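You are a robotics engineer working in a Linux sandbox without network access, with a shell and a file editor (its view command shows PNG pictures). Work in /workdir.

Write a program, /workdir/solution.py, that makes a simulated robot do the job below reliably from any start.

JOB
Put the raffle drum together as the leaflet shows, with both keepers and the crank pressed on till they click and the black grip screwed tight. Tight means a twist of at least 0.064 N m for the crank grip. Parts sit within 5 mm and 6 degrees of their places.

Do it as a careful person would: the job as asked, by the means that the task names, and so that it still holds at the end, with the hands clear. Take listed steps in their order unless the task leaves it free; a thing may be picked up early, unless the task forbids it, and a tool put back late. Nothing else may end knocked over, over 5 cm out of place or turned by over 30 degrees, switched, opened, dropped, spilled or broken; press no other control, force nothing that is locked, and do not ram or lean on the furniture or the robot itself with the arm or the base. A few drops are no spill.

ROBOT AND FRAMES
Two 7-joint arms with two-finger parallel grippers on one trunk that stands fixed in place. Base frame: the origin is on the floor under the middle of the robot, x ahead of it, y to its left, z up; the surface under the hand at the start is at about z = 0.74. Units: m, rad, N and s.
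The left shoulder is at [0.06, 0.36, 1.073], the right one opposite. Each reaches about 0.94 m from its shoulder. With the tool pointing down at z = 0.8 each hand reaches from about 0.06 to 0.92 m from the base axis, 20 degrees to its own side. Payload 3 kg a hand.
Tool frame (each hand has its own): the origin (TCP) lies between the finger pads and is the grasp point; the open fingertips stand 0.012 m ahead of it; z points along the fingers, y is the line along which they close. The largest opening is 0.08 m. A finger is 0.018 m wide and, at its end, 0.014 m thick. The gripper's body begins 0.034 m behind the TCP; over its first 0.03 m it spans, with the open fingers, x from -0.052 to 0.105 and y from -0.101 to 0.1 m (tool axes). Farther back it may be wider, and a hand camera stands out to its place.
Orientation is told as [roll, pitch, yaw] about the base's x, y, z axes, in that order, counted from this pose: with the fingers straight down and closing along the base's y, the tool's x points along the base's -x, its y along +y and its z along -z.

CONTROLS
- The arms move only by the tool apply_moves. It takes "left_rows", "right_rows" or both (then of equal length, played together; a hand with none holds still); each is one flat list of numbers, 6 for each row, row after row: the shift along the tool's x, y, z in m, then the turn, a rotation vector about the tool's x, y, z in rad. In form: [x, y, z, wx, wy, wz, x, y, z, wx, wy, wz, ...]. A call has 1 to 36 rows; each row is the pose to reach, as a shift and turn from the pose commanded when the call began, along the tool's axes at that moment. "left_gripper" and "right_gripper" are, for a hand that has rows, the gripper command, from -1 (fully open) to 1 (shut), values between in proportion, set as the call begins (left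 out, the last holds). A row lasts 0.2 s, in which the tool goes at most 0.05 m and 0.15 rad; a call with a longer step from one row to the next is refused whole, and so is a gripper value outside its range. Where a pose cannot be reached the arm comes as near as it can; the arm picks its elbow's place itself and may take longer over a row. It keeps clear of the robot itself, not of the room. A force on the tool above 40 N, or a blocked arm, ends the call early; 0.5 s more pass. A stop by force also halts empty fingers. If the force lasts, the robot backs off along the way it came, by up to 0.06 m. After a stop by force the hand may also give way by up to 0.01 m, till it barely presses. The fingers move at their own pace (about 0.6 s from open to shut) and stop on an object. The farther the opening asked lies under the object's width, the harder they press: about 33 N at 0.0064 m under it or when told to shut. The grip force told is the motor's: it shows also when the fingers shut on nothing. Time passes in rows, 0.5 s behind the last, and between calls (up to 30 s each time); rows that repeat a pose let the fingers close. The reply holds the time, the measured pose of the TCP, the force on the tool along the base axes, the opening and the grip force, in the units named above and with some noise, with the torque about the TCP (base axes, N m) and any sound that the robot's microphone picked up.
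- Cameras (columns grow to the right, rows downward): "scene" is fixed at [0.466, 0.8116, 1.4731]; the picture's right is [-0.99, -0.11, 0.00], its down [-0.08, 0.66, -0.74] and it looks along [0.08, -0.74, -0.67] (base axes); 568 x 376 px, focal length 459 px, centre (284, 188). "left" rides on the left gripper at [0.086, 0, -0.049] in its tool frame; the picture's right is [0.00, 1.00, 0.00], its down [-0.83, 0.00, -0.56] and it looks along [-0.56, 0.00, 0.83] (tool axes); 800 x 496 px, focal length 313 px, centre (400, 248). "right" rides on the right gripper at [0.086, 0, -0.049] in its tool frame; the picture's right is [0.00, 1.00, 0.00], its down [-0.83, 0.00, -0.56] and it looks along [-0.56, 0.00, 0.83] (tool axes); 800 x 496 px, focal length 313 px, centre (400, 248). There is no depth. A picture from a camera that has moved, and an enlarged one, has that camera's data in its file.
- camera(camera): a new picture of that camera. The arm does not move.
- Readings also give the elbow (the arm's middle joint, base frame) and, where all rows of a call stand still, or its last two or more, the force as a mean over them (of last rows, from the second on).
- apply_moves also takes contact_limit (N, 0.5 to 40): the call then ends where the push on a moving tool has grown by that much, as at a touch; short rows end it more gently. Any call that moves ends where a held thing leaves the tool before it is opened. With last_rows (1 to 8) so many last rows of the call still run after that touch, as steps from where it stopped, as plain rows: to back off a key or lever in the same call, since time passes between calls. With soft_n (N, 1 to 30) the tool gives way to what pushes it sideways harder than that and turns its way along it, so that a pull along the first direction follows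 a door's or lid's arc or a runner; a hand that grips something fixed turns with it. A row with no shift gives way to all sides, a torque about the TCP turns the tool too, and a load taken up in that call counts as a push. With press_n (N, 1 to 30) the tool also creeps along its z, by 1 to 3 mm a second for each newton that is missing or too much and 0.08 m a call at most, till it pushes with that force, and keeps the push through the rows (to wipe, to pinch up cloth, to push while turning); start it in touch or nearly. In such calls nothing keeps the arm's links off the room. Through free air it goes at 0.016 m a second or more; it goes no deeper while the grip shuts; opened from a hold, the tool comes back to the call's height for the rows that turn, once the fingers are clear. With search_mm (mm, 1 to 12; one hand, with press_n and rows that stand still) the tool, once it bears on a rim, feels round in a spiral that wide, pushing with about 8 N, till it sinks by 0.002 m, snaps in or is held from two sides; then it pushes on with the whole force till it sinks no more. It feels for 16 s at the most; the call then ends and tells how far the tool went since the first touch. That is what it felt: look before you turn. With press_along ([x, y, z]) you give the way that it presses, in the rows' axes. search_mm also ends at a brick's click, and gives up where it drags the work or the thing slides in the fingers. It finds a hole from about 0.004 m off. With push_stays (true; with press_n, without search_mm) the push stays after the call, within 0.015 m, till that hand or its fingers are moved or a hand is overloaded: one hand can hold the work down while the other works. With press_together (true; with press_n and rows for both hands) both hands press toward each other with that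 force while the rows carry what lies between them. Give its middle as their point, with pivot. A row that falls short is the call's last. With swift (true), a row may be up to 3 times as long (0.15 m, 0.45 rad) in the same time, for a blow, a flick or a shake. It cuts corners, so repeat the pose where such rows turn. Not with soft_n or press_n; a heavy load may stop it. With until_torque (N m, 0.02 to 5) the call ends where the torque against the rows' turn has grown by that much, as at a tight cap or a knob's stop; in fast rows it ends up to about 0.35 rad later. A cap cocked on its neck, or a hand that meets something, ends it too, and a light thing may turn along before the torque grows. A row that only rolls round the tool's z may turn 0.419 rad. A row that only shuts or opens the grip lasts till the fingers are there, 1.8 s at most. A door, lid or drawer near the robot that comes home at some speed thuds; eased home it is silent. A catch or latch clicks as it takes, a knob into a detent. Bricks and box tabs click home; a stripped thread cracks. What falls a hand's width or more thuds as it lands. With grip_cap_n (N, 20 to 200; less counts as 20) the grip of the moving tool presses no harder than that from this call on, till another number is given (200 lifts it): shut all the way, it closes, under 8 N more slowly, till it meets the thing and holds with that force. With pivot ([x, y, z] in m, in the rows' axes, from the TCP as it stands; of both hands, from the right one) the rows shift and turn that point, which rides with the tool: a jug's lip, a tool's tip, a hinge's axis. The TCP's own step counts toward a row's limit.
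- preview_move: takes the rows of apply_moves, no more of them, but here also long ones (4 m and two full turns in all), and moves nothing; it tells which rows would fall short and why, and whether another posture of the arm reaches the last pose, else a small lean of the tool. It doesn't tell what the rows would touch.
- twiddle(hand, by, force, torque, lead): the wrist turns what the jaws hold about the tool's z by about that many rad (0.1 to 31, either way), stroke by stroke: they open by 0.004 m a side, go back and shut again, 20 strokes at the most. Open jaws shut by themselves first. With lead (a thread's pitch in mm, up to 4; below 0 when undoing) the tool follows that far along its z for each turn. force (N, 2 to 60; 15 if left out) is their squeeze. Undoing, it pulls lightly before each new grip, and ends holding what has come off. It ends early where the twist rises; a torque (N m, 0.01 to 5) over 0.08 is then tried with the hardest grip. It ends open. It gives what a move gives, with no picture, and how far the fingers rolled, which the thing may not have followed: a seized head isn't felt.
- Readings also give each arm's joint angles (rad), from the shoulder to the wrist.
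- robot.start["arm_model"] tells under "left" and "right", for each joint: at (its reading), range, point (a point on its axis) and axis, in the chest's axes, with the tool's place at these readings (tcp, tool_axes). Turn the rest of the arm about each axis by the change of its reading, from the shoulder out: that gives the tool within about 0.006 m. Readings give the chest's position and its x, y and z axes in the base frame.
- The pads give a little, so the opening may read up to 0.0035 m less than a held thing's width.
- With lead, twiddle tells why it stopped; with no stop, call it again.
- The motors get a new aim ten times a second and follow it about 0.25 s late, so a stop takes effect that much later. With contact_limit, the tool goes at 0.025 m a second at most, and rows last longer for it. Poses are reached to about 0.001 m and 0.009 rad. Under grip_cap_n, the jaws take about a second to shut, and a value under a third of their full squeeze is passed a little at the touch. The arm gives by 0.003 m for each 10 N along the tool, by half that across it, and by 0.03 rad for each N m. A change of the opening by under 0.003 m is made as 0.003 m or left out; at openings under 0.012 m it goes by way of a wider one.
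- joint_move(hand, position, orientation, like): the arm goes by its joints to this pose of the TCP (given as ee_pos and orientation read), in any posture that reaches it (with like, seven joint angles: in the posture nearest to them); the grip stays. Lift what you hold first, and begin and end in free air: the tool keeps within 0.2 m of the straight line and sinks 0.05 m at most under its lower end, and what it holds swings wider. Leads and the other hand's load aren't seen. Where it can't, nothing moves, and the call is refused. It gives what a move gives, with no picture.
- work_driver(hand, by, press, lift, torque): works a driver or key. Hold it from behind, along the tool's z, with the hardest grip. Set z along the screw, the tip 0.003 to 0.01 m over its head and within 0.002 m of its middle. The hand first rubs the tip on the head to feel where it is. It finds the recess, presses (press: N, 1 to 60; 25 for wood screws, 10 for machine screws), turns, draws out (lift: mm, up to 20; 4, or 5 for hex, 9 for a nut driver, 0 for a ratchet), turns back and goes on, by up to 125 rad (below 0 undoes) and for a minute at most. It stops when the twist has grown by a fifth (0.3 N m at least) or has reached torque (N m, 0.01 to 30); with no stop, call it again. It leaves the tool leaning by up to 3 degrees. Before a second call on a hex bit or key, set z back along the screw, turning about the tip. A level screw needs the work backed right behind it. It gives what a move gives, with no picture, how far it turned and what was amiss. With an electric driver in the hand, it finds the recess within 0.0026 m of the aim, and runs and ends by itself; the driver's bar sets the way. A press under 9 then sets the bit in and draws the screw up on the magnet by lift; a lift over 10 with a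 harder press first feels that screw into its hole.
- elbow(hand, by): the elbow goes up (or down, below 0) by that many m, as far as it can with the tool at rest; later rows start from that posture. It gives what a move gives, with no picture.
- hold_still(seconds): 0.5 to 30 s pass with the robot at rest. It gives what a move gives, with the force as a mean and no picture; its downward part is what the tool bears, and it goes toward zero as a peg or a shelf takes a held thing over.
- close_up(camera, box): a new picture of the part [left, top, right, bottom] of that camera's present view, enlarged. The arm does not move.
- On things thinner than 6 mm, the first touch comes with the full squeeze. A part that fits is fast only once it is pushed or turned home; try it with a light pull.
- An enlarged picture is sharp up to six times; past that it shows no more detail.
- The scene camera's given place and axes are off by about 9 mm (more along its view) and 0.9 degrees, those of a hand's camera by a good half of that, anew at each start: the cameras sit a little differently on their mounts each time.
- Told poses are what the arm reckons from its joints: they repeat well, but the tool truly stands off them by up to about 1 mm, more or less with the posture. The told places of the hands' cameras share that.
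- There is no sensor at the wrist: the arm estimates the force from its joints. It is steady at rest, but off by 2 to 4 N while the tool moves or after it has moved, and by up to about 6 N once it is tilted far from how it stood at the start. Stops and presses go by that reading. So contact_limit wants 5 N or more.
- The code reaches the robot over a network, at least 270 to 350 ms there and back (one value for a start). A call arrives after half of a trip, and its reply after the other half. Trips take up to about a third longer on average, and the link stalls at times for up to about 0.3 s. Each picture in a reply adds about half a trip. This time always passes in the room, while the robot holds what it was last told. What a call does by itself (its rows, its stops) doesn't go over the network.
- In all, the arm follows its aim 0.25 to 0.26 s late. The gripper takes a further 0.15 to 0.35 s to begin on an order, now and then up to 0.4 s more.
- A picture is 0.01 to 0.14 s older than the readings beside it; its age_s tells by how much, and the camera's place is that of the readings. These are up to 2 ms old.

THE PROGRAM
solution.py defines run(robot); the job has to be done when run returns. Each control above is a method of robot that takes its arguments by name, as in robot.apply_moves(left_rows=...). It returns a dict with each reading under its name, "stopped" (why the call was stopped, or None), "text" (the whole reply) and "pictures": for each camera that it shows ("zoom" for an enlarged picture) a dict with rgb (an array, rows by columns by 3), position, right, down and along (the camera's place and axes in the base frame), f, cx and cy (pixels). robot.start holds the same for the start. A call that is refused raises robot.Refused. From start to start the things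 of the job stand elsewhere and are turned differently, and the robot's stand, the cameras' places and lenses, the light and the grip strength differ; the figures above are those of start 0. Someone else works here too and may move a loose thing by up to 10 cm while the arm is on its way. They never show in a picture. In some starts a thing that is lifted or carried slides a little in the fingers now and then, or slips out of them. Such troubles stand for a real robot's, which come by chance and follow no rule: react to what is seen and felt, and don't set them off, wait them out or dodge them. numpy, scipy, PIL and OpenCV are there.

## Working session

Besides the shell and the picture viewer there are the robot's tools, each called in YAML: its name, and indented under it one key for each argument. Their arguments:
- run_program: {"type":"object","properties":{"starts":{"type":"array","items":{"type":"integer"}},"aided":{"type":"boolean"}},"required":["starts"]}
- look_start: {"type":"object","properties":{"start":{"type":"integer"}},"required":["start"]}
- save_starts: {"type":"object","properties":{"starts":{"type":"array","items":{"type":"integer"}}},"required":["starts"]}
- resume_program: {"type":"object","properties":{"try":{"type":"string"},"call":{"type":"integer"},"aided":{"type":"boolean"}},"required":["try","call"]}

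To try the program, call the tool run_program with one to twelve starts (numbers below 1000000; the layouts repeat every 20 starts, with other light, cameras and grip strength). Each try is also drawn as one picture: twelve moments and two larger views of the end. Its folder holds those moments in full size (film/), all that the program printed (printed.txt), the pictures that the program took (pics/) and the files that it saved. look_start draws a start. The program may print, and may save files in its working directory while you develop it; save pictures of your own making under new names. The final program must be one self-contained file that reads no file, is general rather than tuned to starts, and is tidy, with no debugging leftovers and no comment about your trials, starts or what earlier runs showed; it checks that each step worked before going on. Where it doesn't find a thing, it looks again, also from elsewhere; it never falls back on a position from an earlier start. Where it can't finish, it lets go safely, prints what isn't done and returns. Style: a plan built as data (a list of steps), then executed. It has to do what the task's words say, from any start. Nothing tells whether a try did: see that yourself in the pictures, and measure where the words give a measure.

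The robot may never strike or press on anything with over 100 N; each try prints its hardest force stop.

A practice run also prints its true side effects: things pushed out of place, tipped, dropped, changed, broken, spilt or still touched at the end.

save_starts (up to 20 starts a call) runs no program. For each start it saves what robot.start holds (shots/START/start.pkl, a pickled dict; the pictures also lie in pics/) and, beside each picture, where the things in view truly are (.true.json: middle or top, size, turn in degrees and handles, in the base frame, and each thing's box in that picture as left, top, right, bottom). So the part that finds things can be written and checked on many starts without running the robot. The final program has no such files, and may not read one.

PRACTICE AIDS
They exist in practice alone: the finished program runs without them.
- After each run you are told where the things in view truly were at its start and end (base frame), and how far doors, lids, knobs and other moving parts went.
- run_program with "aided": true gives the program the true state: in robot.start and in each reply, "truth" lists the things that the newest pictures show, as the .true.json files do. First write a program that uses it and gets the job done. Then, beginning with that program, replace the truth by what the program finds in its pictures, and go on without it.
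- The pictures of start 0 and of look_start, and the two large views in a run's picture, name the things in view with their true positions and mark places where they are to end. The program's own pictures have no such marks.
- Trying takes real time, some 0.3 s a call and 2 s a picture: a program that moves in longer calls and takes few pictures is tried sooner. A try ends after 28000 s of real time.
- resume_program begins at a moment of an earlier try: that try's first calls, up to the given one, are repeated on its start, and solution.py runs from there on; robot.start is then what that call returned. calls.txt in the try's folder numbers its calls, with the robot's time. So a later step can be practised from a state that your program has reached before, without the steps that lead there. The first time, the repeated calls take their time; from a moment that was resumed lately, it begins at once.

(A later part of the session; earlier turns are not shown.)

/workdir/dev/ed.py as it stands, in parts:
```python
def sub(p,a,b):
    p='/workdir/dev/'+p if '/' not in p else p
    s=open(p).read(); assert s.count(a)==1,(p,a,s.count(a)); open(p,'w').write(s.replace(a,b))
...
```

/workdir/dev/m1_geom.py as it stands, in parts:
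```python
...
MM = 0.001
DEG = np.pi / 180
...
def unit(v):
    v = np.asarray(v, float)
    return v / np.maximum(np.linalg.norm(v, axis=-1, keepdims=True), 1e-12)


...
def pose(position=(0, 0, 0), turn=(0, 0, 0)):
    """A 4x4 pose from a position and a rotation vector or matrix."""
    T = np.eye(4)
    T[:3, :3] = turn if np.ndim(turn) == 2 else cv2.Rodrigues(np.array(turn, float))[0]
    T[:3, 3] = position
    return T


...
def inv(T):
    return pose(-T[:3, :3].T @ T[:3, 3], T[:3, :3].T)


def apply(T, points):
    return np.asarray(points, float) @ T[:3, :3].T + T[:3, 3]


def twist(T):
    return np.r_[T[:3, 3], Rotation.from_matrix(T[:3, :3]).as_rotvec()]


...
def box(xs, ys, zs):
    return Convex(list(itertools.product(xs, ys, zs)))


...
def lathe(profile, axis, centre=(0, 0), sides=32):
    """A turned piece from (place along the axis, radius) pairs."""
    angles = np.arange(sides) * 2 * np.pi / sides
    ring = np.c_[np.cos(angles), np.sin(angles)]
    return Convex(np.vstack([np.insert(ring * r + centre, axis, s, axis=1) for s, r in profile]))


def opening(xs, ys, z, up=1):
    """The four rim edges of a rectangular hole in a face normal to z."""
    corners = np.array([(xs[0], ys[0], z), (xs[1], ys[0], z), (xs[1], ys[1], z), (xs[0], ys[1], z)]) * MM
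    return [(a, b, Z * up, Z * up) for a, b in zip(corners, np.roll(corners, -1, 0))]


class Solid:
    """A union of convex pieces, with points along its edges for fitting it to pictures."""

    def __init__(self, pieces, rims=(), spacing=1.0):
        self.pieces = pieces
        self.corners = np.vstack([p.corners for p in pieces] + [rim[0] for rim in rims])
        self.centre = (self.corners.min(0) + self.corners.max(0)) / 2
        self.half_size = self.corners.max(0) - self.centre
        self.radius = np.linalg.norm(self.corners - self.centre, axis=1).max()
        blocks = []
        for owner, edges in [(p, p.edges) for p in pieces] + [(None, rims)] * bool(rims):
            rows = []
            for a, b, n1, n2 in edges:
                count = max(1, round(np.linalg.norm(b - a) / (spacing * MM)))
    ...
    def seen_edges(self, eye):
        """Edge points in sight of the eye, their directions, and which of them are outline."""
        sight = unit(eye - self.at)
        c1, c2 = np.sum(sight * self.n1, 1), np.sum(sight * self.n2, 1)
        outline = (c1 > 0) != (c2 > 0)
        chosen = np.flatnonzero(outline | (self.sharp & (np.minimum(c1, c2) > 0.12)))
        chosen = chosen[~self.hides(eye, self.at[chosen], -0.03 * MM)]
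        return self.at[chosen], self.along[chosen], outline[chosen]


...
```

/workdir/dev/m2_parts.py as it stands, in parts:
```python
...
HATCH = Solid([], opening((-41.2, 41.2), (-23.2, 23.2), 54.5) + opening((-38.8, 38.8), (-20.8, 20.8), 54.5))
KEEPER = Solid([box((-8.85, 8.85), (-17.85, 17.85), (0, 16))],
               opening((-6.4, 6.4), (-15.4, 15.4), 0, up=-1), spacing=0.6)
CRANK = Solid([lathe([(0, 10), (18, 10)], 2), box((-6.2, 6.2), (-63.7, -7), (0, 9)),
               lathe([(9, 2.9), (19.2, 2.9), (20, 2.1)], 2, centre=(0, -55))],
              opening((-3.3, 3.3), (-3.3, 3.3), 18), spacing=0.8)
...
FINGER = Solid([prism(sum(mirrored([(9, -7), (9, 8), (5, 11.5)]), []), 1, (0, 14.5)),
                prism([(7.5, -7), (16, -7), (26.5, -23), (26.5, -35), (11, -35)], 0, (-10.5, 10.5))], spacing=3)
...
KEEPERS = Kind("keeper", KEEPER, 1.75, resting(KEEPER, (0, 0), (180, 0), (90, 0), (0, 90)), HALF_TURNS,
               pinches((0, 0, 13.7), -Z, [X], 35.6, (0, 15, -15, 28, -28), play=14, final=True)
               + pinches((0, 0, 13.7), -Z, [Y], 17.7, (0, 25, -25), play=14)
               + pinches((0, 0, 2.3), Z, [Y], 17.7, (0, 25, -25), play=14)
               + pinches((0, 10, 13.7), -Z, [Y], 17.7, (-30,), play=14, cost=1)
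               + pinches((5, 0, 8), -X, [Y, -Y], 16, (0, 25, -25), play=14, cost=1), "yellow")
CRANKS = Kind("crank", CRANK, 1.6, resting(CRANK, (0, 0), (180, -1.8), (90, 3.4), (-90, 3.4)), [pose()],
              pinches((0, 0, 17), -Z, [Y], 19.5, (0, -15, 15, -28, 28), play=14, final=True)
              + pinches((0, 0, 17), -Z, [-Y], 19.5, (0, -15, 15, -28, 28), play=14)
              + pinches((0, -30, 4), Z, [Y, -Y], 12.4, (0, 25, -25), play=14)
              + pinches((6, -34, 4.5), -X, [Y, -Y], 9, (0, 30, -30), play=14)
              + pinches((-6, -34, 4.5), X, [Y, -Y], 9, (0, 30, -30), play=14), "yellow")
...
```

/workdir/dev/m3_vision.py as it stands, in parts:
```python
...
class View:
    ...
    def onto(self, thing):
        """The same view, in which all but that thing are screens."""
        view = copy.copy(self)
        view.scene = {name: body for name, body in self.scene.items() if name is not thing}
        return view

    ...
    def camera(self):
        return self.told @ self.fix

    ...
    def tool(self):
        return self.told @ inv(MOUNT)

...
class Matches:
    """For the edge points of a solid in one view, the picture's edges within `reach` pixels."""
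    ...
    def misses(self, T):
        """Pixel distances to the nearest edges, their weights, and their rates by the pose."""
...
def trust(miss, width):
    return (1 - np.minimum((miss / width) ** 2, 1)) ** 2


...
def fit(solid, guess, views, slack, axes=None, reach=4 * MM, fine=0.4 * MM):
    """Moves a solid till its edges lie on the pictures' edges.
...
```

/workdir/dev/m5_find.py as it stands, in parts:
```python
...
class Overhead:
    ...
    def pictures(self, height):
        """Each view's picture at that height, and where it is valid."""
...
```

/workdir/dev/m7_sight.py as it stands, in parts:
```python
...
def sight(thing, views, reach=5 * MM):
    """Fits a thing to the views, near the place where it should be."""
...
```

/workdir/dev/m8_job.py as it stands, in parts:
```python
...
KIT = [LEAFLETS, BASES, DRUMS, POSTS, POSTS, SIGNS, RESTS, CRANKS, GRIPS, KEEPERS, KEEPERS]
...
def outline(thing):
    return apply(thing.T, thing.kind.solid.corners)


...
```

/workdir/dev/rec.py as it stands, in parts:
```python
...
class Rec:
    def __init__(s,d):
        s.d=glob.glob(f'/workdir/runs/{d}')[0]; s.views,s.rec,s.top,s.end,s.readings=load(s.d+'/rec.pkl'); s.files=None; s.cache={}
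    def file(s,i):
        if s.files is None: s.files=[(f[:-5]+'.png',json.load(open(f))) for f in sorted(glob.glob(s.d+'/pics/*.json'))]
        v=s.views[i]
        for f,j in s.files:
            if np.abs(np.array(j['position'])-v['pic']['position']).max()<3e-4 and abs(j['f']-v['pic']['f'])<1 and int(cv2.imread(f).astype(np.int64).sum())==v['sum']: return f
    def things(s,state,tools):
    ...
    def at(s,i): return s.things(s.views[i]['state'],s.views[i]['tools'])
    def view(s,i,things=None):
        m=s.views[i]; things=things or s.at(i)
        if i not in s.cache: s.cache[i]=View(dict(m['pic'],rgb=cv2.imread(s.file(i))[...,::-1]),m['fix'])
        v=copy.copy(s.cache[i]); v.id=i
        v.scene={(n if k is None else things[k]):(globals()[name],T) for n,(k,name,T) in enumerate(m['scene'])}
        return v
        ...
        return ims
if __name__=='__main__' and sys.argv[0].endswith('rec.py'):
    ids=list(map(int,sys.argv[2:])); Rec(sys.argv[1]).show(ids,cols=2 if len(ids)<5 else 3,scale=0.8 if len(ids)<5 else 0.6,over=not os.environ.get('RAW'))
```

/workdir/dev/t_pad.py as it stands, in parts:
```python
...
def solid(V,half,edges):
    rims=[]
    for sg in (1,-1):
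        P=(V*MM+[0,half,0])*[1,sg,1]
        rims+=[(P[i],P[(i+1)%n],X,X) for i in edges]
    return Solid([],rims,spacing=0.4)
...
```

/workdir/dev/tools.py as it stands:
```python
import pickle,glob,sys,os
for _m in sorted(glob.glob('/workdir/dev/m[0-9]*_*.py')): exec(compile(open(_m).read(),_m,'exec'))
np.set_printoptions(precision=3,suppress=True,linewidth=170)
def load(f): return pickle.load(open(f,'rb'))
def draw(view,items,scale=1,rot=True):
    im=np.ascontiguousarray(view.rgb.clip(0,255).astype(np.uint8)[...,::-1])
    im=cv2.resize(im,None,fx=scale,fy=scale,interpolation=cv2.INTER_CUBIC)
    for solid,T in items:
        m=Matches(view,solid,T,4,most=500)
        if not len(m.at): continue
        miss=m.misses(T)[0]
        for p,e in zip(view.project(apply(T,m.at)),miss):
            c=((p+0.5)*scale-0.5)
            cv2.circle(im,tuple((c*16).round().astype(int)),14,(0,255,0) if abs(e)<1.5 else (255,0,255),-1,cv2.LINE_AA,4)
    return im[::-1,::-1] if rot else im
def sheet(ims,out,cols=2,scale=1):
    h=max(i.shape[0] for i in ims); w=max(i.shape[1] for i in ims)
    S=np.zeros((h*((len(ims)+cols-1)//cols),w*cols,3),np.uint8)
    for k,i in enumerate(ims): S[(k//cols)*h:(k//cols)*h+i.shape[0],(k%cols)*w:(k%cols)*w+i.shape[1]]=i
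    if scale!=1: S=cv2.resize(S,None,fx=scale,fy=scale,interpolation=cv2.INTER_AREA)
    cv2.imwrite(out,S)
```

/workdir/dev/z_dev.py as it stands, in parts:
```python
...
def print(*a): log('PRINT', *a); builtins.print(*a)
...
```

View /workdir/pics/a.png

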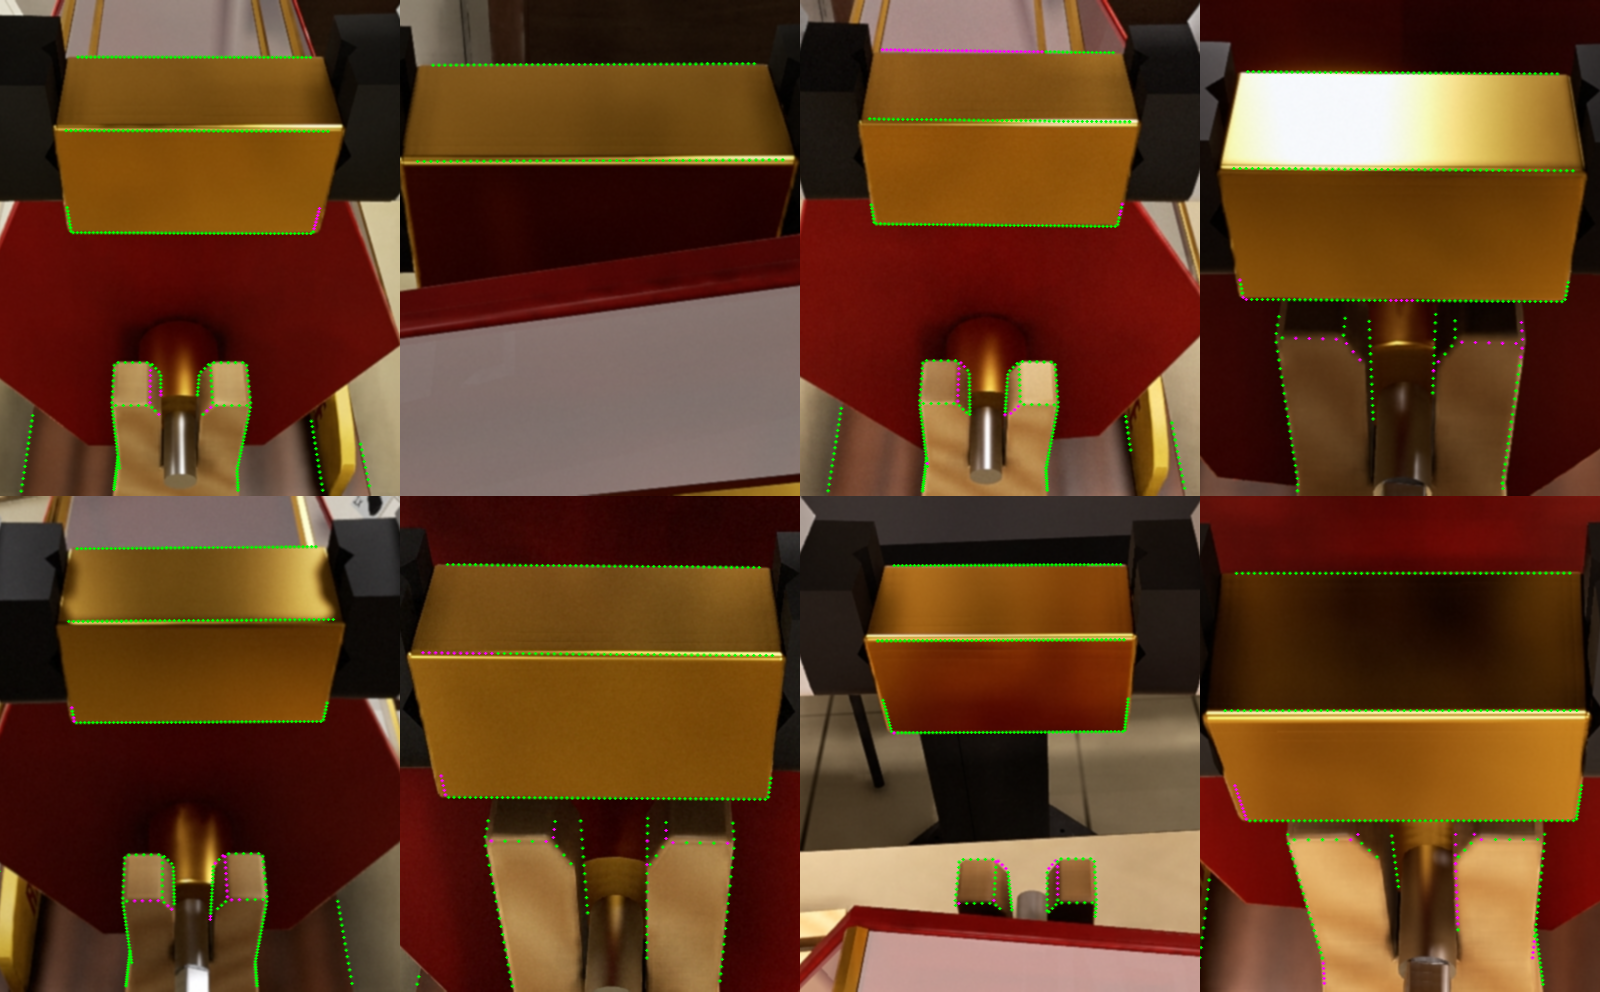

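```bash
cd /workdir && awk '$1>455 && $1<523' runs/024_start6/log.txt | cut -c1-150 | sed 's/stopped in row \([0-9]*\).*/stop\1/; s/  */ /g' | awk '!(/line/ && $1<505)'
```

```text
 455.4 . l jaws [-0.1 0.0 0.3 | 0.1 -0.2 -0.0] F [0.5, 1.8, 1.6] w49.4 
 460.1 sight keeper [45] 0.98/1.00 [-0.9 0.1 -0.1 | -0.0 -0.0 -1.5] 
 465.6 . l touch [0.2 -0.2 -0.5 | 0.0 0.0 -0.1] F [-1.5, 1.5, 4.9] w49.2 
 465.6 sight keeper [45, 46] 0.86/1.00 [0.3 0.2 0.3 | -0.0 0.0 0.1] 
 467.3 . l touch [0.3 -0.3 -0.1 | -0.0 -0.0 0.0] F [0.2, 1.9, 2.3] w49.6 
 469.2 . l jaws [0.3 -0.3 -0.1 | -0.0 -0.0 0.0] F [0.0, 1.7, 1.6] w35.4 
 471.1 SEAT keeper left g[1] c2.1 at[0.801, 0.04, 0.88]
 475.8 load keeper 47 0.62 0.95 [-1.8 -0.1 3.2 | -0.0 2.6 0.0] vs grasp [-2.1 -0.1 3.3 | -0.0 2.6 0.0] SLID
 475.8 sight base [47] 0.98/0.10 [0.4 0.6 0.0 | 0.0 -0.0 -0.6] 
 475.8 sight post [47] 0.89/0.56 [-0.1 -0.1 -0.0 | -0.0 -0.0 0.1] seat[-0.2 0.0 -0.0 | 0.1 0.0 0.0]
 475.8 height 57.7
 480.9 . l touch [-0.1 0.1 0.5 | 0.0 0.1 -0.2] F [0.3, 2.8, 2.8] w35.4 
 480.9 load keeper 48 0.95 0.95 [0.0 -0.1 0.0 | -0.0 -0.1 -0.0] vs grasp [-2.1 -0.2 3.3 | -0.1 2.5 0.0] 
 480.9 sight base [47, 48] 0.95/0.10 [-0.5 -0.6 -0.0 | 0.0 0.0 0.5] 
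 480.9 sight post [47, 48] 0.77/0.57 [-0.0 -0.4 -0.0 | 0.1 0.2 -0.3] seat[-0.2 -0.3 -0.0 | 0.2 0.2 -0.3]
 480.9 height 18.5
 483.8 . l touch [0.5 -0.1 -0.3 | -0.1 0.2 0.0] F [1.0, 2.0, 3.4] w35.4 
 487.3 . l touch [2.8 -0.2 -11.6 | -0.1 0.2 0.0] F [0.6, -0.1, 3.6] w35.4 stop8
 487.3 height 9.9
 491.8 . l touch [2.4 0.2 -11.4 | 0.2 -0.1 0.1] F [-1.0, 0.8, 3.4] w35.4 stop7
 491.8 height 9.6
 496.2 . l touch [2.1 0.4 -11.4 | -0.1 0.2 0.0] F [0.0, 1.2, 3.6] w35.4 stop7
 496.2 height 9.6
 501.0 . l touch [3.0 -0.5 -11.8 | -0.4 -0.1 -0.1] F [-0.5, 2.1, 3.8] w35.4 stop8
 501.0 height 10.2
 506.2 . l touch [0.2 -0.1 -2.1 | 0.4 0.1 0.1] F [-0.5, 2.1, 6.6] w35.4 
 506.2 height 0.1
 506.2 PRESS_HOME left [-0. 0. -1.]
 507.3 . l line [0.5 -0.2 -3.4 | 0.3 0.2 0.1] F [-0.3, 1.2, 8.7] w35.4 
 508.4 . l line [0.9 0.0 -4.7 | 0.3 0.3 0.1] F [0.2, 2.2, 10.3] w35.4 
 509.5 . l line [1.5 0.1 -6.0 | 0.2 0.4 0.0] F [0.1, 2.3, 12.6] w35.4 
 510.6 . l line [2.5 0.1 -7.6 | 0.1 0.4 0.1] F [-0.3, 1.5, 14.2] w35.4 
 511.8 . l line [3.1 0.2 -8.9 | 0.2 0.5 0.0] F [-0.2, 2.5, 16.9] w35.4 
 512.8 . l line [3.4 0.2 -10.4 | 0.2 0.6 -0.0] F [-1.0, 2.3, 17.9] w35.4 
 513.9 . l line [3.8 0.2 -11.8 | 0.0 0.7 -0.0] F [-0.9, 2.4, 20.7] w35.4 
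 515.0 . l line [4.1 0.4 -13.0 | 0.0 0.7 -0.0] F [-1.1, 2.6, 22.1] w35.4 
 516.0 . l line [5.1 -0.0 -13.5 | 0.0 0.9 -0.0] F [-1.3, 2.6, 23.6] w35.4 ['heard: snap'] 
 517.9 . l line [0.2 0.3 0.1 | 0.2 0.4 0.0] F [1.3, 0.9, 6.6] w35.4 
 519.4 . l jaws [-0.6 -0.1 0.6 | 0.5 -0.0 0.1] F [-0.9, 1.1, 5.1] w49.4 
 521.5 . l line [-0.6 -0.0 0.3 | 0.5 -0.0 0.1] F [0.5, 2.3, 4.1] w49.4 
 521.5 sight base [49] 0.98/0.14 [0.8 0.6 -0.1 | 0.0 0.0 -0.7] 
 521.5 sight post [49] 0.71/0.45 [-0.9 -0.0 0.1 | -0.7 2.8 0.6] seat[-1.1 -0.4 0.1 | -0.5 3.0 0.4]
 521.5 sight keeper [49] 0.44/1.00 [-1.2 -1.0 -0.2 | 1.2 -1.0 -0.2] seat[-1.2 -1.0 -0.2 | 1.2 -1.0 -0.2]
 521.5 PRINT Setback while trying to press both keepers on till they click: the keeper doesn't sit in its place.
 521.5 SURVEY
```

```bash
cd /workdir && export OMP_NUM_THREADS=1 OPENBLAS_NUM_THREADS=1; cat dev/ed.py; python3 - <<'E'
exec(open('dev/ed.py').read())
sub('m1_geom','''    """A union of convex pieces, with points along its edges for fitting it to pictures."""

    def __init__(self, pieces, rims=(), spacing=1.0):
        self.pieces = pieces
''','''    """A union of convex pieces, with points along its edges, rounded by `fillet` mm, for fitting it to pictures."""

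    def __init__(self, pieces, rims=(), spacing=1.0, fillet=0.0):
        self.pieces, self.fillet = pieces, fillet * MM
''')
sub('m1_geom','''        return self.at[chosen], self.along[chosen], outline[chosen]
''','''        n1, n2, along, outline = self.n1[chosen], self.n2[chosen], self.along[chosen], outline[chosen]
        across = np.cross(along, sight[chosen])
        outward = unit(np.where(outline[:, None], across * np.sum(across * (n1 + n2), 1, keepdims=True), n1 + n2))
        rounding = outward - (n1 + n2) / (1 + np.sum(n1 * n2, 1, keepdims=True))
        return self.at[chosen] + self.fillet * rounding, along, outline
''')
E
cat > /tmp/a.py <<'E'
exec(open('/workdir/dev/rec.py').read())
ims=[]
for s,ids in ((3,[51,55]),(6,[46,48])):
    R=Rec(f'024_start{s}')
    for i in ids: ims.append(cv2.imread(R.file(i))[::-1,::-1])
sheet(ims,'/workdir/pics/a.png',2,1)
E
python3 /tmp/a.py
```

```text
def sub(p,a,b):
    p='/workdir/dev/'+p if '/' not in p else p
    s=open(p).read(); assert s.count(a)==1,(p,a,s.count(a)); open(p,'w').write(s.replace(a,b))
def cut(p,a,b,new):
    p='/workdir/dev/'+p if '/' not in p else p
    s=open(p).read(); assert s.count(a)==1,(p,a,s.count(a)); i=s.index(a); j=s.index(b,i+1) if b else len(s); open(p,'w').write(s[:i]+new+s[j:])Traceback (most recent call last):
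  File "<stdin>", line 2, in <module>
  File "<string>", line 3, in sub
FileNotFoundError: [Errno 2] No such file or directory: '/workdir/dev/m1_geom'
```

View /workdir/pics/a.png

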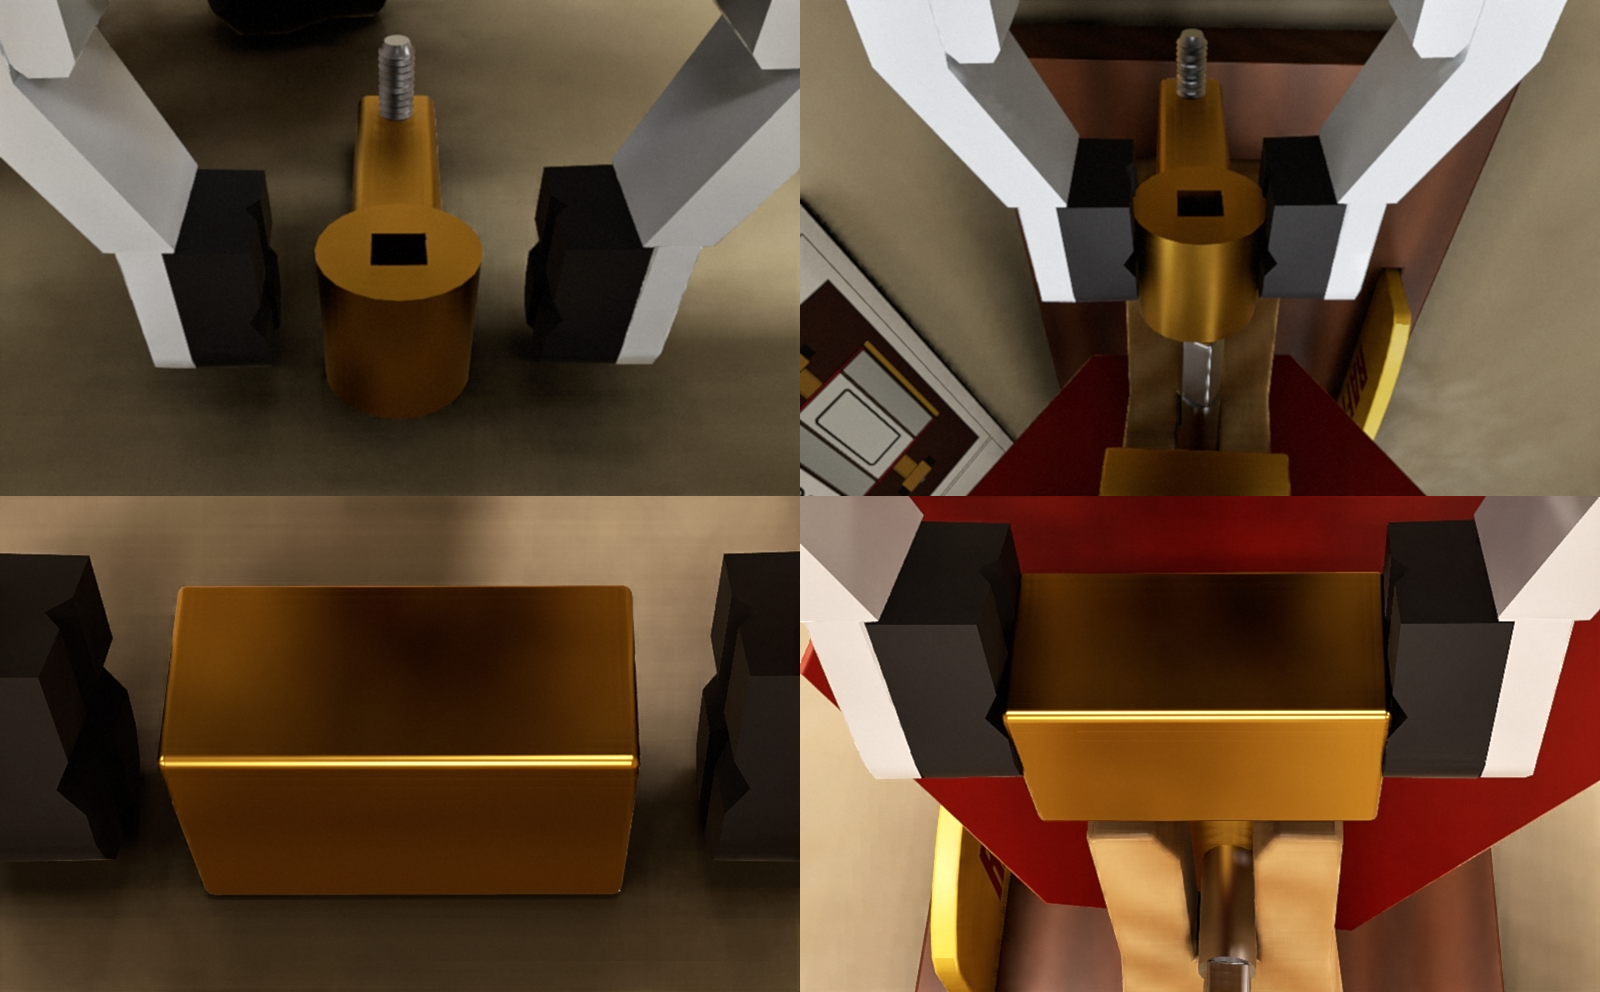

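```bash
cd /workdir && export OMP_NUM_THREADS=1 OPENBLAS_NUM_THREADS=1; cat > dev/ed.py <<'E'
import glob
def _p(p): return p if '/' in p else glob.glob('/workdir/dev/'+p.replace('.py','')+'*.py')[0]
def sub(p,a,b):
    p=_p(p); s=open(p).read(); assert s.count(a)==1,(p,a,s.count(a)); open(p,'w').write(s.replace(a,b))
def cut(p,a,b,new):
    p=_p(p); s=open(p).read(); assert s.count(a)==1,(p,a,s.count(a)); i=s.index(a); j=s.index(b,i+1) if b else len(s); open(p,'w').write(s[:i]+new+s[j:])
E
python3 - <<'E'
exec(open('dev/ed.py').read())
sub('m1_geom','''    """A union of convex pieces, with points along its edges for fitting it to pictures."""

    def __init__(self, pieces, rims=(), spacing=1.0):
        self.pieces = pieces
''','''    """A union of convex pieces, with points along its edges, rounded by `fillet` mm, for fitting it to pictures."""

    def __init__(self, pieces, rims=(), spacing=1.0, fillet=0.0):
        self.pieces, self.fillet = pieces, fillet * MM
''')
sub('m1_geom','''        return self.at[chosen], self.along[chosen], outline[chosen]
''','''        n1, n2, along, outline = self.n1[chosen], self.n2[chosen], self.along[chosen], outline[chosen]
        across = np.cross(along, sight[chosen])
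        outward = unit(np.where(outline[:, None], across * np.sum(across * (n1 + n2), 1, keepdims=True), n1 + n2))
        rounding = outward - (n1 + n2) / (1 + np.sum(n1 * n2, 1, keepdims=True))
        return self.at[chosen] + self.fillet * rounding, along, outline
''')
E
cat > dev/t_bundle.py <<'E'
exec(open('/workdir/dev/rec.py').read().split("if __name__")[0])
cv2.setNumThreads(1)
def recs(pat): return [Rec(d.split('/')[-1]) for d in sorted(glob.glob('/workdir/runs/'+pat)) if os.path.exists(d+'/rec.pkl')]
def pairs(RR,kind,mounted=False):
    out=[]
    for R in RR:
        for k,i,vs,st,T,sc in R.rec:
            if k=='sight' and KIT[i] is kind and len(vs)==2 and R.views[vs[0]]['arm']==R.views[vs[1]]['arm'] and bool(st[i][2])==mounted and sc>0.45 and np.linalg.norm(R.views[vs[1]]['pic']['position']-apply(T,kind.solid.centre))<0.25:
                th=R.at(vs[1]); out.append(([R.view(v,th).onto(th[i]) for v in vs],T,R.d[-10:]+str(vs)))
    return out
def bundle(make,p,obs,names,slack=(5,5,5,2,2,5),iters=5,prior=0.5):
    p=np.array(p,float); p0=p.copy(); Ts=[o[1] for o in obs]
    for it in range(iters):
        S=make(*p); SS=[make(*(p+0.002*np.eye(len(p))[k])) for k in range(len(p))]
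        H=np.eye(len(p))/prior**2*50; g=H@(p-p0); rms=[]
        for n,(V,_,tag) in enumerate(obs):
            Ts[n]=T=fit(S,Ts[n],V,slack,pose(apply(Ts[n],S.centre)),1.2*MM,0.35*MM).T
            rows=[];r=[];w=[]
            for v in V:
                sc=v.f/np.linalg.norm(apply(T,S.centre)-v.camera[:3,3])*MM
                m=Matches(v,S,T,int(0.6*sc+3)); 
                if not len(m.at): continue
                e,wt,J=m.misses(T); eye=apply(inv(T),v.camera[:3,3]); Jp=[]
                from scipy.spatial import cKDTree
                for S2 in SS:
                    a2=S2.seen_edges(eye)[0]; d,j=cKDTree(a2).query(m.at); D=(a2[j]-m.at)*(d<1e-5)[:,None]/0.002
                    Jp.append(np.sum(D*J[:,:3],1))
                rows.append(np.c_[J*np.repeat([MM,DEG],3),np.array(Jp).T]/sc); r.append(e/sc); w.append(wt*trust(e/sc,max(0.5,2.5/sc))*min(1,sc/5)**2)
            J=np.vstack(rows);r=np.concatenate(r);w=np.concatenate(w)/0.15**2
            A=J.T@(J*w[:,None]); b=J.T@(r*w); A[:6,:6]+=np.diag(1/np.array(slack,float)**2)
            K=A[6:,:6]@np.linalg.inv(A[:6,:6]); H+=A[6:,6:]-K@A[:6,6:]; g+=b[6:]-K@b[:6]; rms.append(np.sqrt(np.sum(w*r*r)/w.sum()))
        p-=np.linalg.solve(H,g); print(dict(zip(names.split(),p.round(2).tolist())),'rms %.3f'%np.mean(rms),flush=True)
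    return p,Ts
E
cat > /tmp/a.py <<'E'
exec(open('/workdir/dev/t_bundle.py').read())
RR=recs('02[34]_*')
obs=pairs(RR,KEEPERS)
mk=lambda a,b,h,r: Solid([box((-a,a),(-b,b),(0,h))],spacing=0.6,fillet=r)
p,Ts=bundle(mk,(8.85,17.85,16,0.7),obs,'a b h r')
for o,T in zip(obs,Ts): print(o[2],twist(inv(o[1])@T)/np.repeat([MM,DEG],3),'z %.1f'%((T[2,3]-.74)*1000), fit(mk(*p),T,o[0],(.1,)*6,reach=.5*MM).score)
obs=pairs(RR,CRANKS)
mk=lambda R,H,w,L,t,sr,sh,sy,q,z0: Solid([lathe([(0, R), (H, R)], 2), box((-w, w), (-L, -7), (z0, t)),
               lathe([(t, sr), (sh-.8, sr), (sh, sr-.8)], 2, centre=(0, -sy))], opening((-q, q), (-q, q), H), spacing=0.8)
p,Ts=bundle(mk,(10,18,6.2,63.7,9,2.9,20,55,3.3,0),obs,'R H w L t sr sh sy q z0',(5,5,5,.1,.1,5),8)
for o,T in zip(obs,Ts): print(o[2],twist(inv(o[1])@T)/np.repeat([MM,DEG],3),'z %.1f'%((T[2,3]-.74)*1000), fit(mk(*p),T,o[0],(.1,)*6,reach=.5*MM).score)
E
python3 /tmp/a.py
```

```text
{'a': 8.88, 'b': 17.84, 'h': 16.08, 'r': 0.88} rms 0.095
{'a': 8.89, 'b': 17.83, 'h': 16.11, 'r': 0.94} rms 0.091
{'a': 8.9, 'b': 17.82, 'h': 16.1, 'r': 0.94} rms 0.090
{'a': 8.9, 'b': 17.82, 'h': 16.1, 'r': 0.95} rms 0.090
{'a': 8.9, 'b': 17.82, 'h': 16.1, 'r': 0.94} rms 0.090
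023_start0[30, 31] [ 0.719 -0.036  0.591 -0.091 -0.469  0.176] z 0.7 0.9879725085910653
023_start0[36, 37] [-0.965  0.014  0.427 -0.028  2.654 -0.153] z 0.2 0.9948453608247423
024_start0[32, 33] [ 0.762 -0.049  0.579 -0.26   0.288  0.294] z 0.8 0.9810996563573883
024_start0[37, 38] [-0.026  0.024  0.204  0.015  0.298  0.08 ] z 0.3 0.9982817869415808
024_start1[30, 31] [-0.883  0.001  0.689  0.014  0.391 -0.052] z 1.0 0.9948453608247423
024_start1[35, 36] [-1.071 -0.017  1.126  0.024  0.236 -0.188] z 1.5 0.9948453608247423
024_start3[40, 41] [-0.493  0.036  0.652  0.074 -0.389 -0.365] z 1.2 0.9639175257731959
024_start3[45, 46] [-0.82  -0.046  0.537  0.133  0.606 -0.163] z 0.6 0.9381443298969072
024_start6[40, 41] [-0.866 -0.005  0.655  0.194  0.339  0.061] z 1.1 0.9725085910652921
024_start6[45, 46] [-0.681 -0.075  1.035 -0.253 -0.514 -0.183] z 1.2 0.979381443298969
{'R': 9.98, 'H': 18.0, 'w': 6.18, 'L': 63.62, 't': 9.07, 'sr': 2.89, 'sh': 19.91, 'sy': 54.95, 'q': 3.29, 'z0': 0.03} rms 0.124
{'R': 9.98, 'H': 18.0, 'w': 6.16, 'L': 63.58, 't': 9.15, 'sr': 2.88, 'sh': 19.85, 'sy': 54.93, 'q': 3.29, 'z0': 0.02} rms 0.124
{'R': 9.97, 'H': 18.0, 'w': 6.15, 'L': 63.56, 't': 9.18, 'sr': 2.87, 'sh': 19.81, 'sy': 54.93, 'q': 3.29, 'z0': 0.02} rms 0.124
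{'R': 9.97, 'H': 18.01, 'w': 6.14, 'L': 63.55, 't': 9.19, 'sr': 2.86, 'sh': 19.79, 'sy': 54.93, 'q': 3.29, 'z0': 0.01} rms 0.124
{'R': 9.97, 'H': 18.01, 'w': 6.13, 'L': 63.55, 't': 9.2, 'sr': 2.84, 'sh': 19.78, 'sy': 54.93, 'q': 3.29, 'z0': 0.01} rms 0.124
{'R': 9.97, 'H': 18.01, 'w': 6.12, 'L': 63.55, 't': 9.2, 'sr': 2.83, 'sh': 19.78, 'sy': 54.93, 'q': 3.29, 'z0': 0.02} rms 0.124
{'R': 9.97, 'H': 18.02, 'w': 6.11, 'L': 63.55, 't': 9.19, 'sr': 2.82, 'sh': 19.78, 'sy': 54.94, 'q': 3.29, 'z0': 0.02} rms 0.124
{'R': 9.97, 'H': 18.02, 'w': 6.1, 'L': 63.55, 't': 9.18, 'sr': 2.81, 'sh': 19.78, 'sy': 54.95, 'q': 3.29, 'z0': 0.02} rms 0.123
024_start0[42, 43] [ 0.028  1.021  1.518 -0.157 -0.195 -0.216] z 1.6 0.7648686030428768
024_start1[40, 41] [-0.007 -0.511  0.552 -0.008 -0.177 -0.073] z 0.9 0.7837209302325582
024_start1[43, 44] [-0.002  1.137  1.89  -0.123 -0.04   0.011] z 1.9 0.8383977900552486
024_start3[50, 51] [-0.     0.761  1.221 -0.217 -0.059  0.064] z 1.6 0.7001375515818432
024_start6[60, 61] [-0.069  0.958  1.355 -0.057 -0.06   0.019] z 1.8 0.7382271468144044
```

```bash
cd /workdir && export OMP_NUM_THREADS=1 OPENBLAS_NUM_THREADS=1; python3 - <<'E'
exec(open('dev/ed.py').read())
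sub('m2','''KEEPER = Solid([box((-8.85, 8.85), (-17.85, 17.85), (0, 16))],
               opening((-6.4, 6.4), (-15.4, 15.4), 0, up=-1), spacing=0.6)''','''KEEPER = Solid([box((-8.9, 8.9), (-17.82, 17.82), (0, 16.1))],
               opening((-6.4, 6.4), (-15.4, 15.4), 0, up=-1), spacing=0.6, fillet=0.94)''')
sub('m2','''box((-6.2, 6.2), (-63.7, -7), (0, 9)),
               lathe([(9, 2.9), (19.2, 2.9), (20, 2.1)], 2, centre=(0, -55))],''','''box((-6.1, 6.1), (-63.6, -7), (0, 9.1)),
               lathe([(9.1, 2.85), (19.1, 2.85), (19.9, 2.1)], 2, centre=(0, -55))],''')
E
cat > /tmp/a.py <<'E'
exec(open('/workdir/dev/t_bundle.py').read())
np.set_printoptions(precision=1,suppress=True,linewidth=170,sign=' ')
U=np.repeat([MM,DEG],3)
for kind in (KEEPERS,CRANKS):
 for R in recs('02[34]_*'):
  for V,T,tag in pairs([R],kind):
    T=fit(kind.solid,T,V,(10,10,.6,.05,.05,8),pose(apply(T,kind.solid.centre)),2*MM).T
    place=inv(V[1].tool)@T
    i=V[1].id+1
    L=[r for r in R.rec if r[0]=='load' and r[2][0]>=i and r[2][0]<i+4 and KIT[r[1]] is kind][:2]
    for r in L:
        i=r[2][0]; th=R.at(i); v=R.view(i,th).onto(th[r[1]]); tool=v.tool
        for k,(S,P) in list(v.scene.items()):
            if S is FINGER and np.linalg.norm(P[:3,3]-tool[:3,3])<0.05: v.scene[k]=(S,P@pose((0,1.3*MM,0)))
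        g=tool@place
        a=fit(kind.solid,g,[v],(1,1,.03,.3,.1,2),tool,2.5*MM,.4*MM)
        b=max(fit(kind.solid,tool@pose((0,0,z*MM))@place,[v],(3,1,3,.5,5,3),tool,2.5*MM,.4*MM) for z in (0,2))
        print(tag,i,'tilt %3.0f'%(np.arcsin(place[0,2])/DEG),'%.2f'%a.score,twist(inv(tool)@a.T@inv(place))/U,'%.2f'%b.score,twist(inv(tool)@b.T@inv(place))/U)
E
python3 /tmp/a.py
```

```text
023_start0[36, 37] 38 tilt   0 0.87 [-0.  -0.5 -0.  -0.1  0.   0.3] 0.95 [ 0.4 -0.5 -0.4  0.3 -0.8  0.2]
023_start0[36, 37] 39 tilt   0 0.95 [ 0.2 -0.5 -0.   0.4  0.1  0.1] 0.99 [ 0.6 -0.5 -0.5  0.3 -0.7 -0.1]
024_start0[32, 33] 34 tilt  -0 0.51 [ 2.8  1.   0.   0.  -0.  -1.6] 0.99 [ 0.3  0.2  1.8  0.2 -0.1  0.1]
024_start0[32, 33] 35 tilt  -0 0.64 [ 2.6 -0.4  0.   0.3 -0.1  0.4] 0.99 [ 0.4  0.2  1.7  0.  -0.7 -0. ]
024_start0[37, 38] 39 tilt  -0 0.98 [ 0.  -0.3  0.  -0.  -0.1 -0.1] 0.96 [-0.1 -0.3  0.2 -0.1 -1.7 -0.1]
024_start0[37, 38] 40 tilt  -0 0.97 [-0.  -0.2  0.   0.3 -0.1  0.5] 0.99 [-0.5 -0.2  0.3  0.3 -0.7  0.2]
024_start1[30, 31] 32 tilt  -0 0.86 [-0.1  0.5  0.  -0.1 -0.  -0.4] 0.99 [-0.9  0.3  0.5  0.2 -0.1  0.2]
024_start1[30, 31] 33 tilt  -0 0.89 [-0.2  0.5  0.  -0.1 -0.1 -0.5] 0.99 [-0.9  0.3  0.6  0.2 -1.7  0.3]
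024_start1[35, 36] 37 tilt   0 0.97 [ 0.  -0.3  0.   0.1  0.   0.2] 0.98 [-0.1 -0.3  0.1  0.2  0.1  0.3]
024_start1[35, 36] 38 tilt   0 0.97 [-0.1 -0.3  0.   0.1  0.   0.3] 0.98 [-0.2 -0.3  0.1  0.2  0.2  0.3]
024_start3[40, 41] 42 tilt   0 0.82 [ 0.7 -0.4  0.  -0.1  0.  -0.2] 0.98 [-0.2 -0.5  0.7 -0.2 -0.1 -0.1]
024_start3[40, 41] 43 tilt   0 0.84 [ 0.6 -0.4  0.  -0.2  0.1 -0.3] 0.97 [-0.1 -0.5  0.5 -0.1  0.1  0. ]
024_start3[45, 46] 47 tilt   0 0.92 [-0.1  0.1  0.   0.1  0.   0.7] 0.98 [-0.3  0.1  0.1  0.1  0.2  0.5]
024_start3[45, 46] 48 tilt   0 0.93 [-0.1  0.   0.   0.2 -0.   0.7] 0.98 [-0.3  0.1  0.2  0.  -0.5  0.4]
024_start6[40, 41] 42 tilt  -0 0.51 [-0.9  0.7 -0.   0.2  0.  -3.4] 0.91 [ 0.5 -0.   2.8  0.2  0.4  0.7]
024_start6[40, 41] 43 tilt  -0 0.48 [-0.5 -1.1 -0.   0.3 -0.  -3.9] 0.98 [ 0.2  0.1  3.   0.2  0.   0.3]
024_start6[45, 46] 47 tilt  15 0.60 [ 2.2  0.1  0.  -0.2  0.   0.2] 0.93 [-1.  -0.1  2.8  0.3 -0.9  0.5]
024_start6[45, 46] 48 tilt  15 0.62 [ 2.2 -0.5  0.   0.1 -0.   0.5] 0.98 [-0.8 -0.2  2.6  0.3 -1.   0.2]
024_start0[42, 43] 46 tilt  -0 0.75 [-0.1  0.1 -0.  -0.1  0.   0.1] 0.77 [-0.1  0.1  0.  -0.1  0.   0.1]
024_start0[42, 43] 47 tilt  -0 0.87 [-0.1  0.1 -0.  -0.1 -0.   0.8] 0.83 [ 0.2  0.1 -0.2 -0.1  0.1  0.7]
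024_start1[40, 41] 42 tilt   0 0.68 [-0.  -0.1  0.   0.2 -0.   0.1] 0.70 [-0.1  0.   0.1 -0.1 -0.3  0.3]
024_start1[43, 44] 47 tilt   0 0.75 [-0.  -0.3  0.   0.  -0.   0.4] 0.75 [-0.1 -0.3  0.1  0.1 -0.1  0.4]
024_start1[43, 44] 48 tilt   0 0.74 [-0.  -0.3 -0.  -0.  -0.1 -0.4] 0.74 [ 0.2 -0.3 -0.1 -0.1 -0.1 -0.4]
024_start3[50, 51] 54 tilt   0 0.80 [-0.3 -0.9 -0.  -0.   0.  -0.1] 0.83 [-0.  -0.9 -0.2  0.   0.7 -0.1]
024_start3[50, 51] 55 tilt   0 0.74 [-0.3 -0.8 -0.  -0.2 -0.  -0.6] 0.74 [ 0.2 -0.8 -0.4 -0.5  0.1 -0.5]
024_start6[60, 61] 64 tilt  -0 0.71 [-0.  -0.1 -0.   0.   0.  -1.3] 0.72 [ 0.1 -0.1 -0.1  0.1  0.1 -1.4]
024_start6[60, 61] 65 tilt  -0 0.72 [ 0.  -0.1 -0.  -0.1  0.  -1.8] 0.76 [ 0.  -0.2  0.   0.   0.6 -0.9]
```

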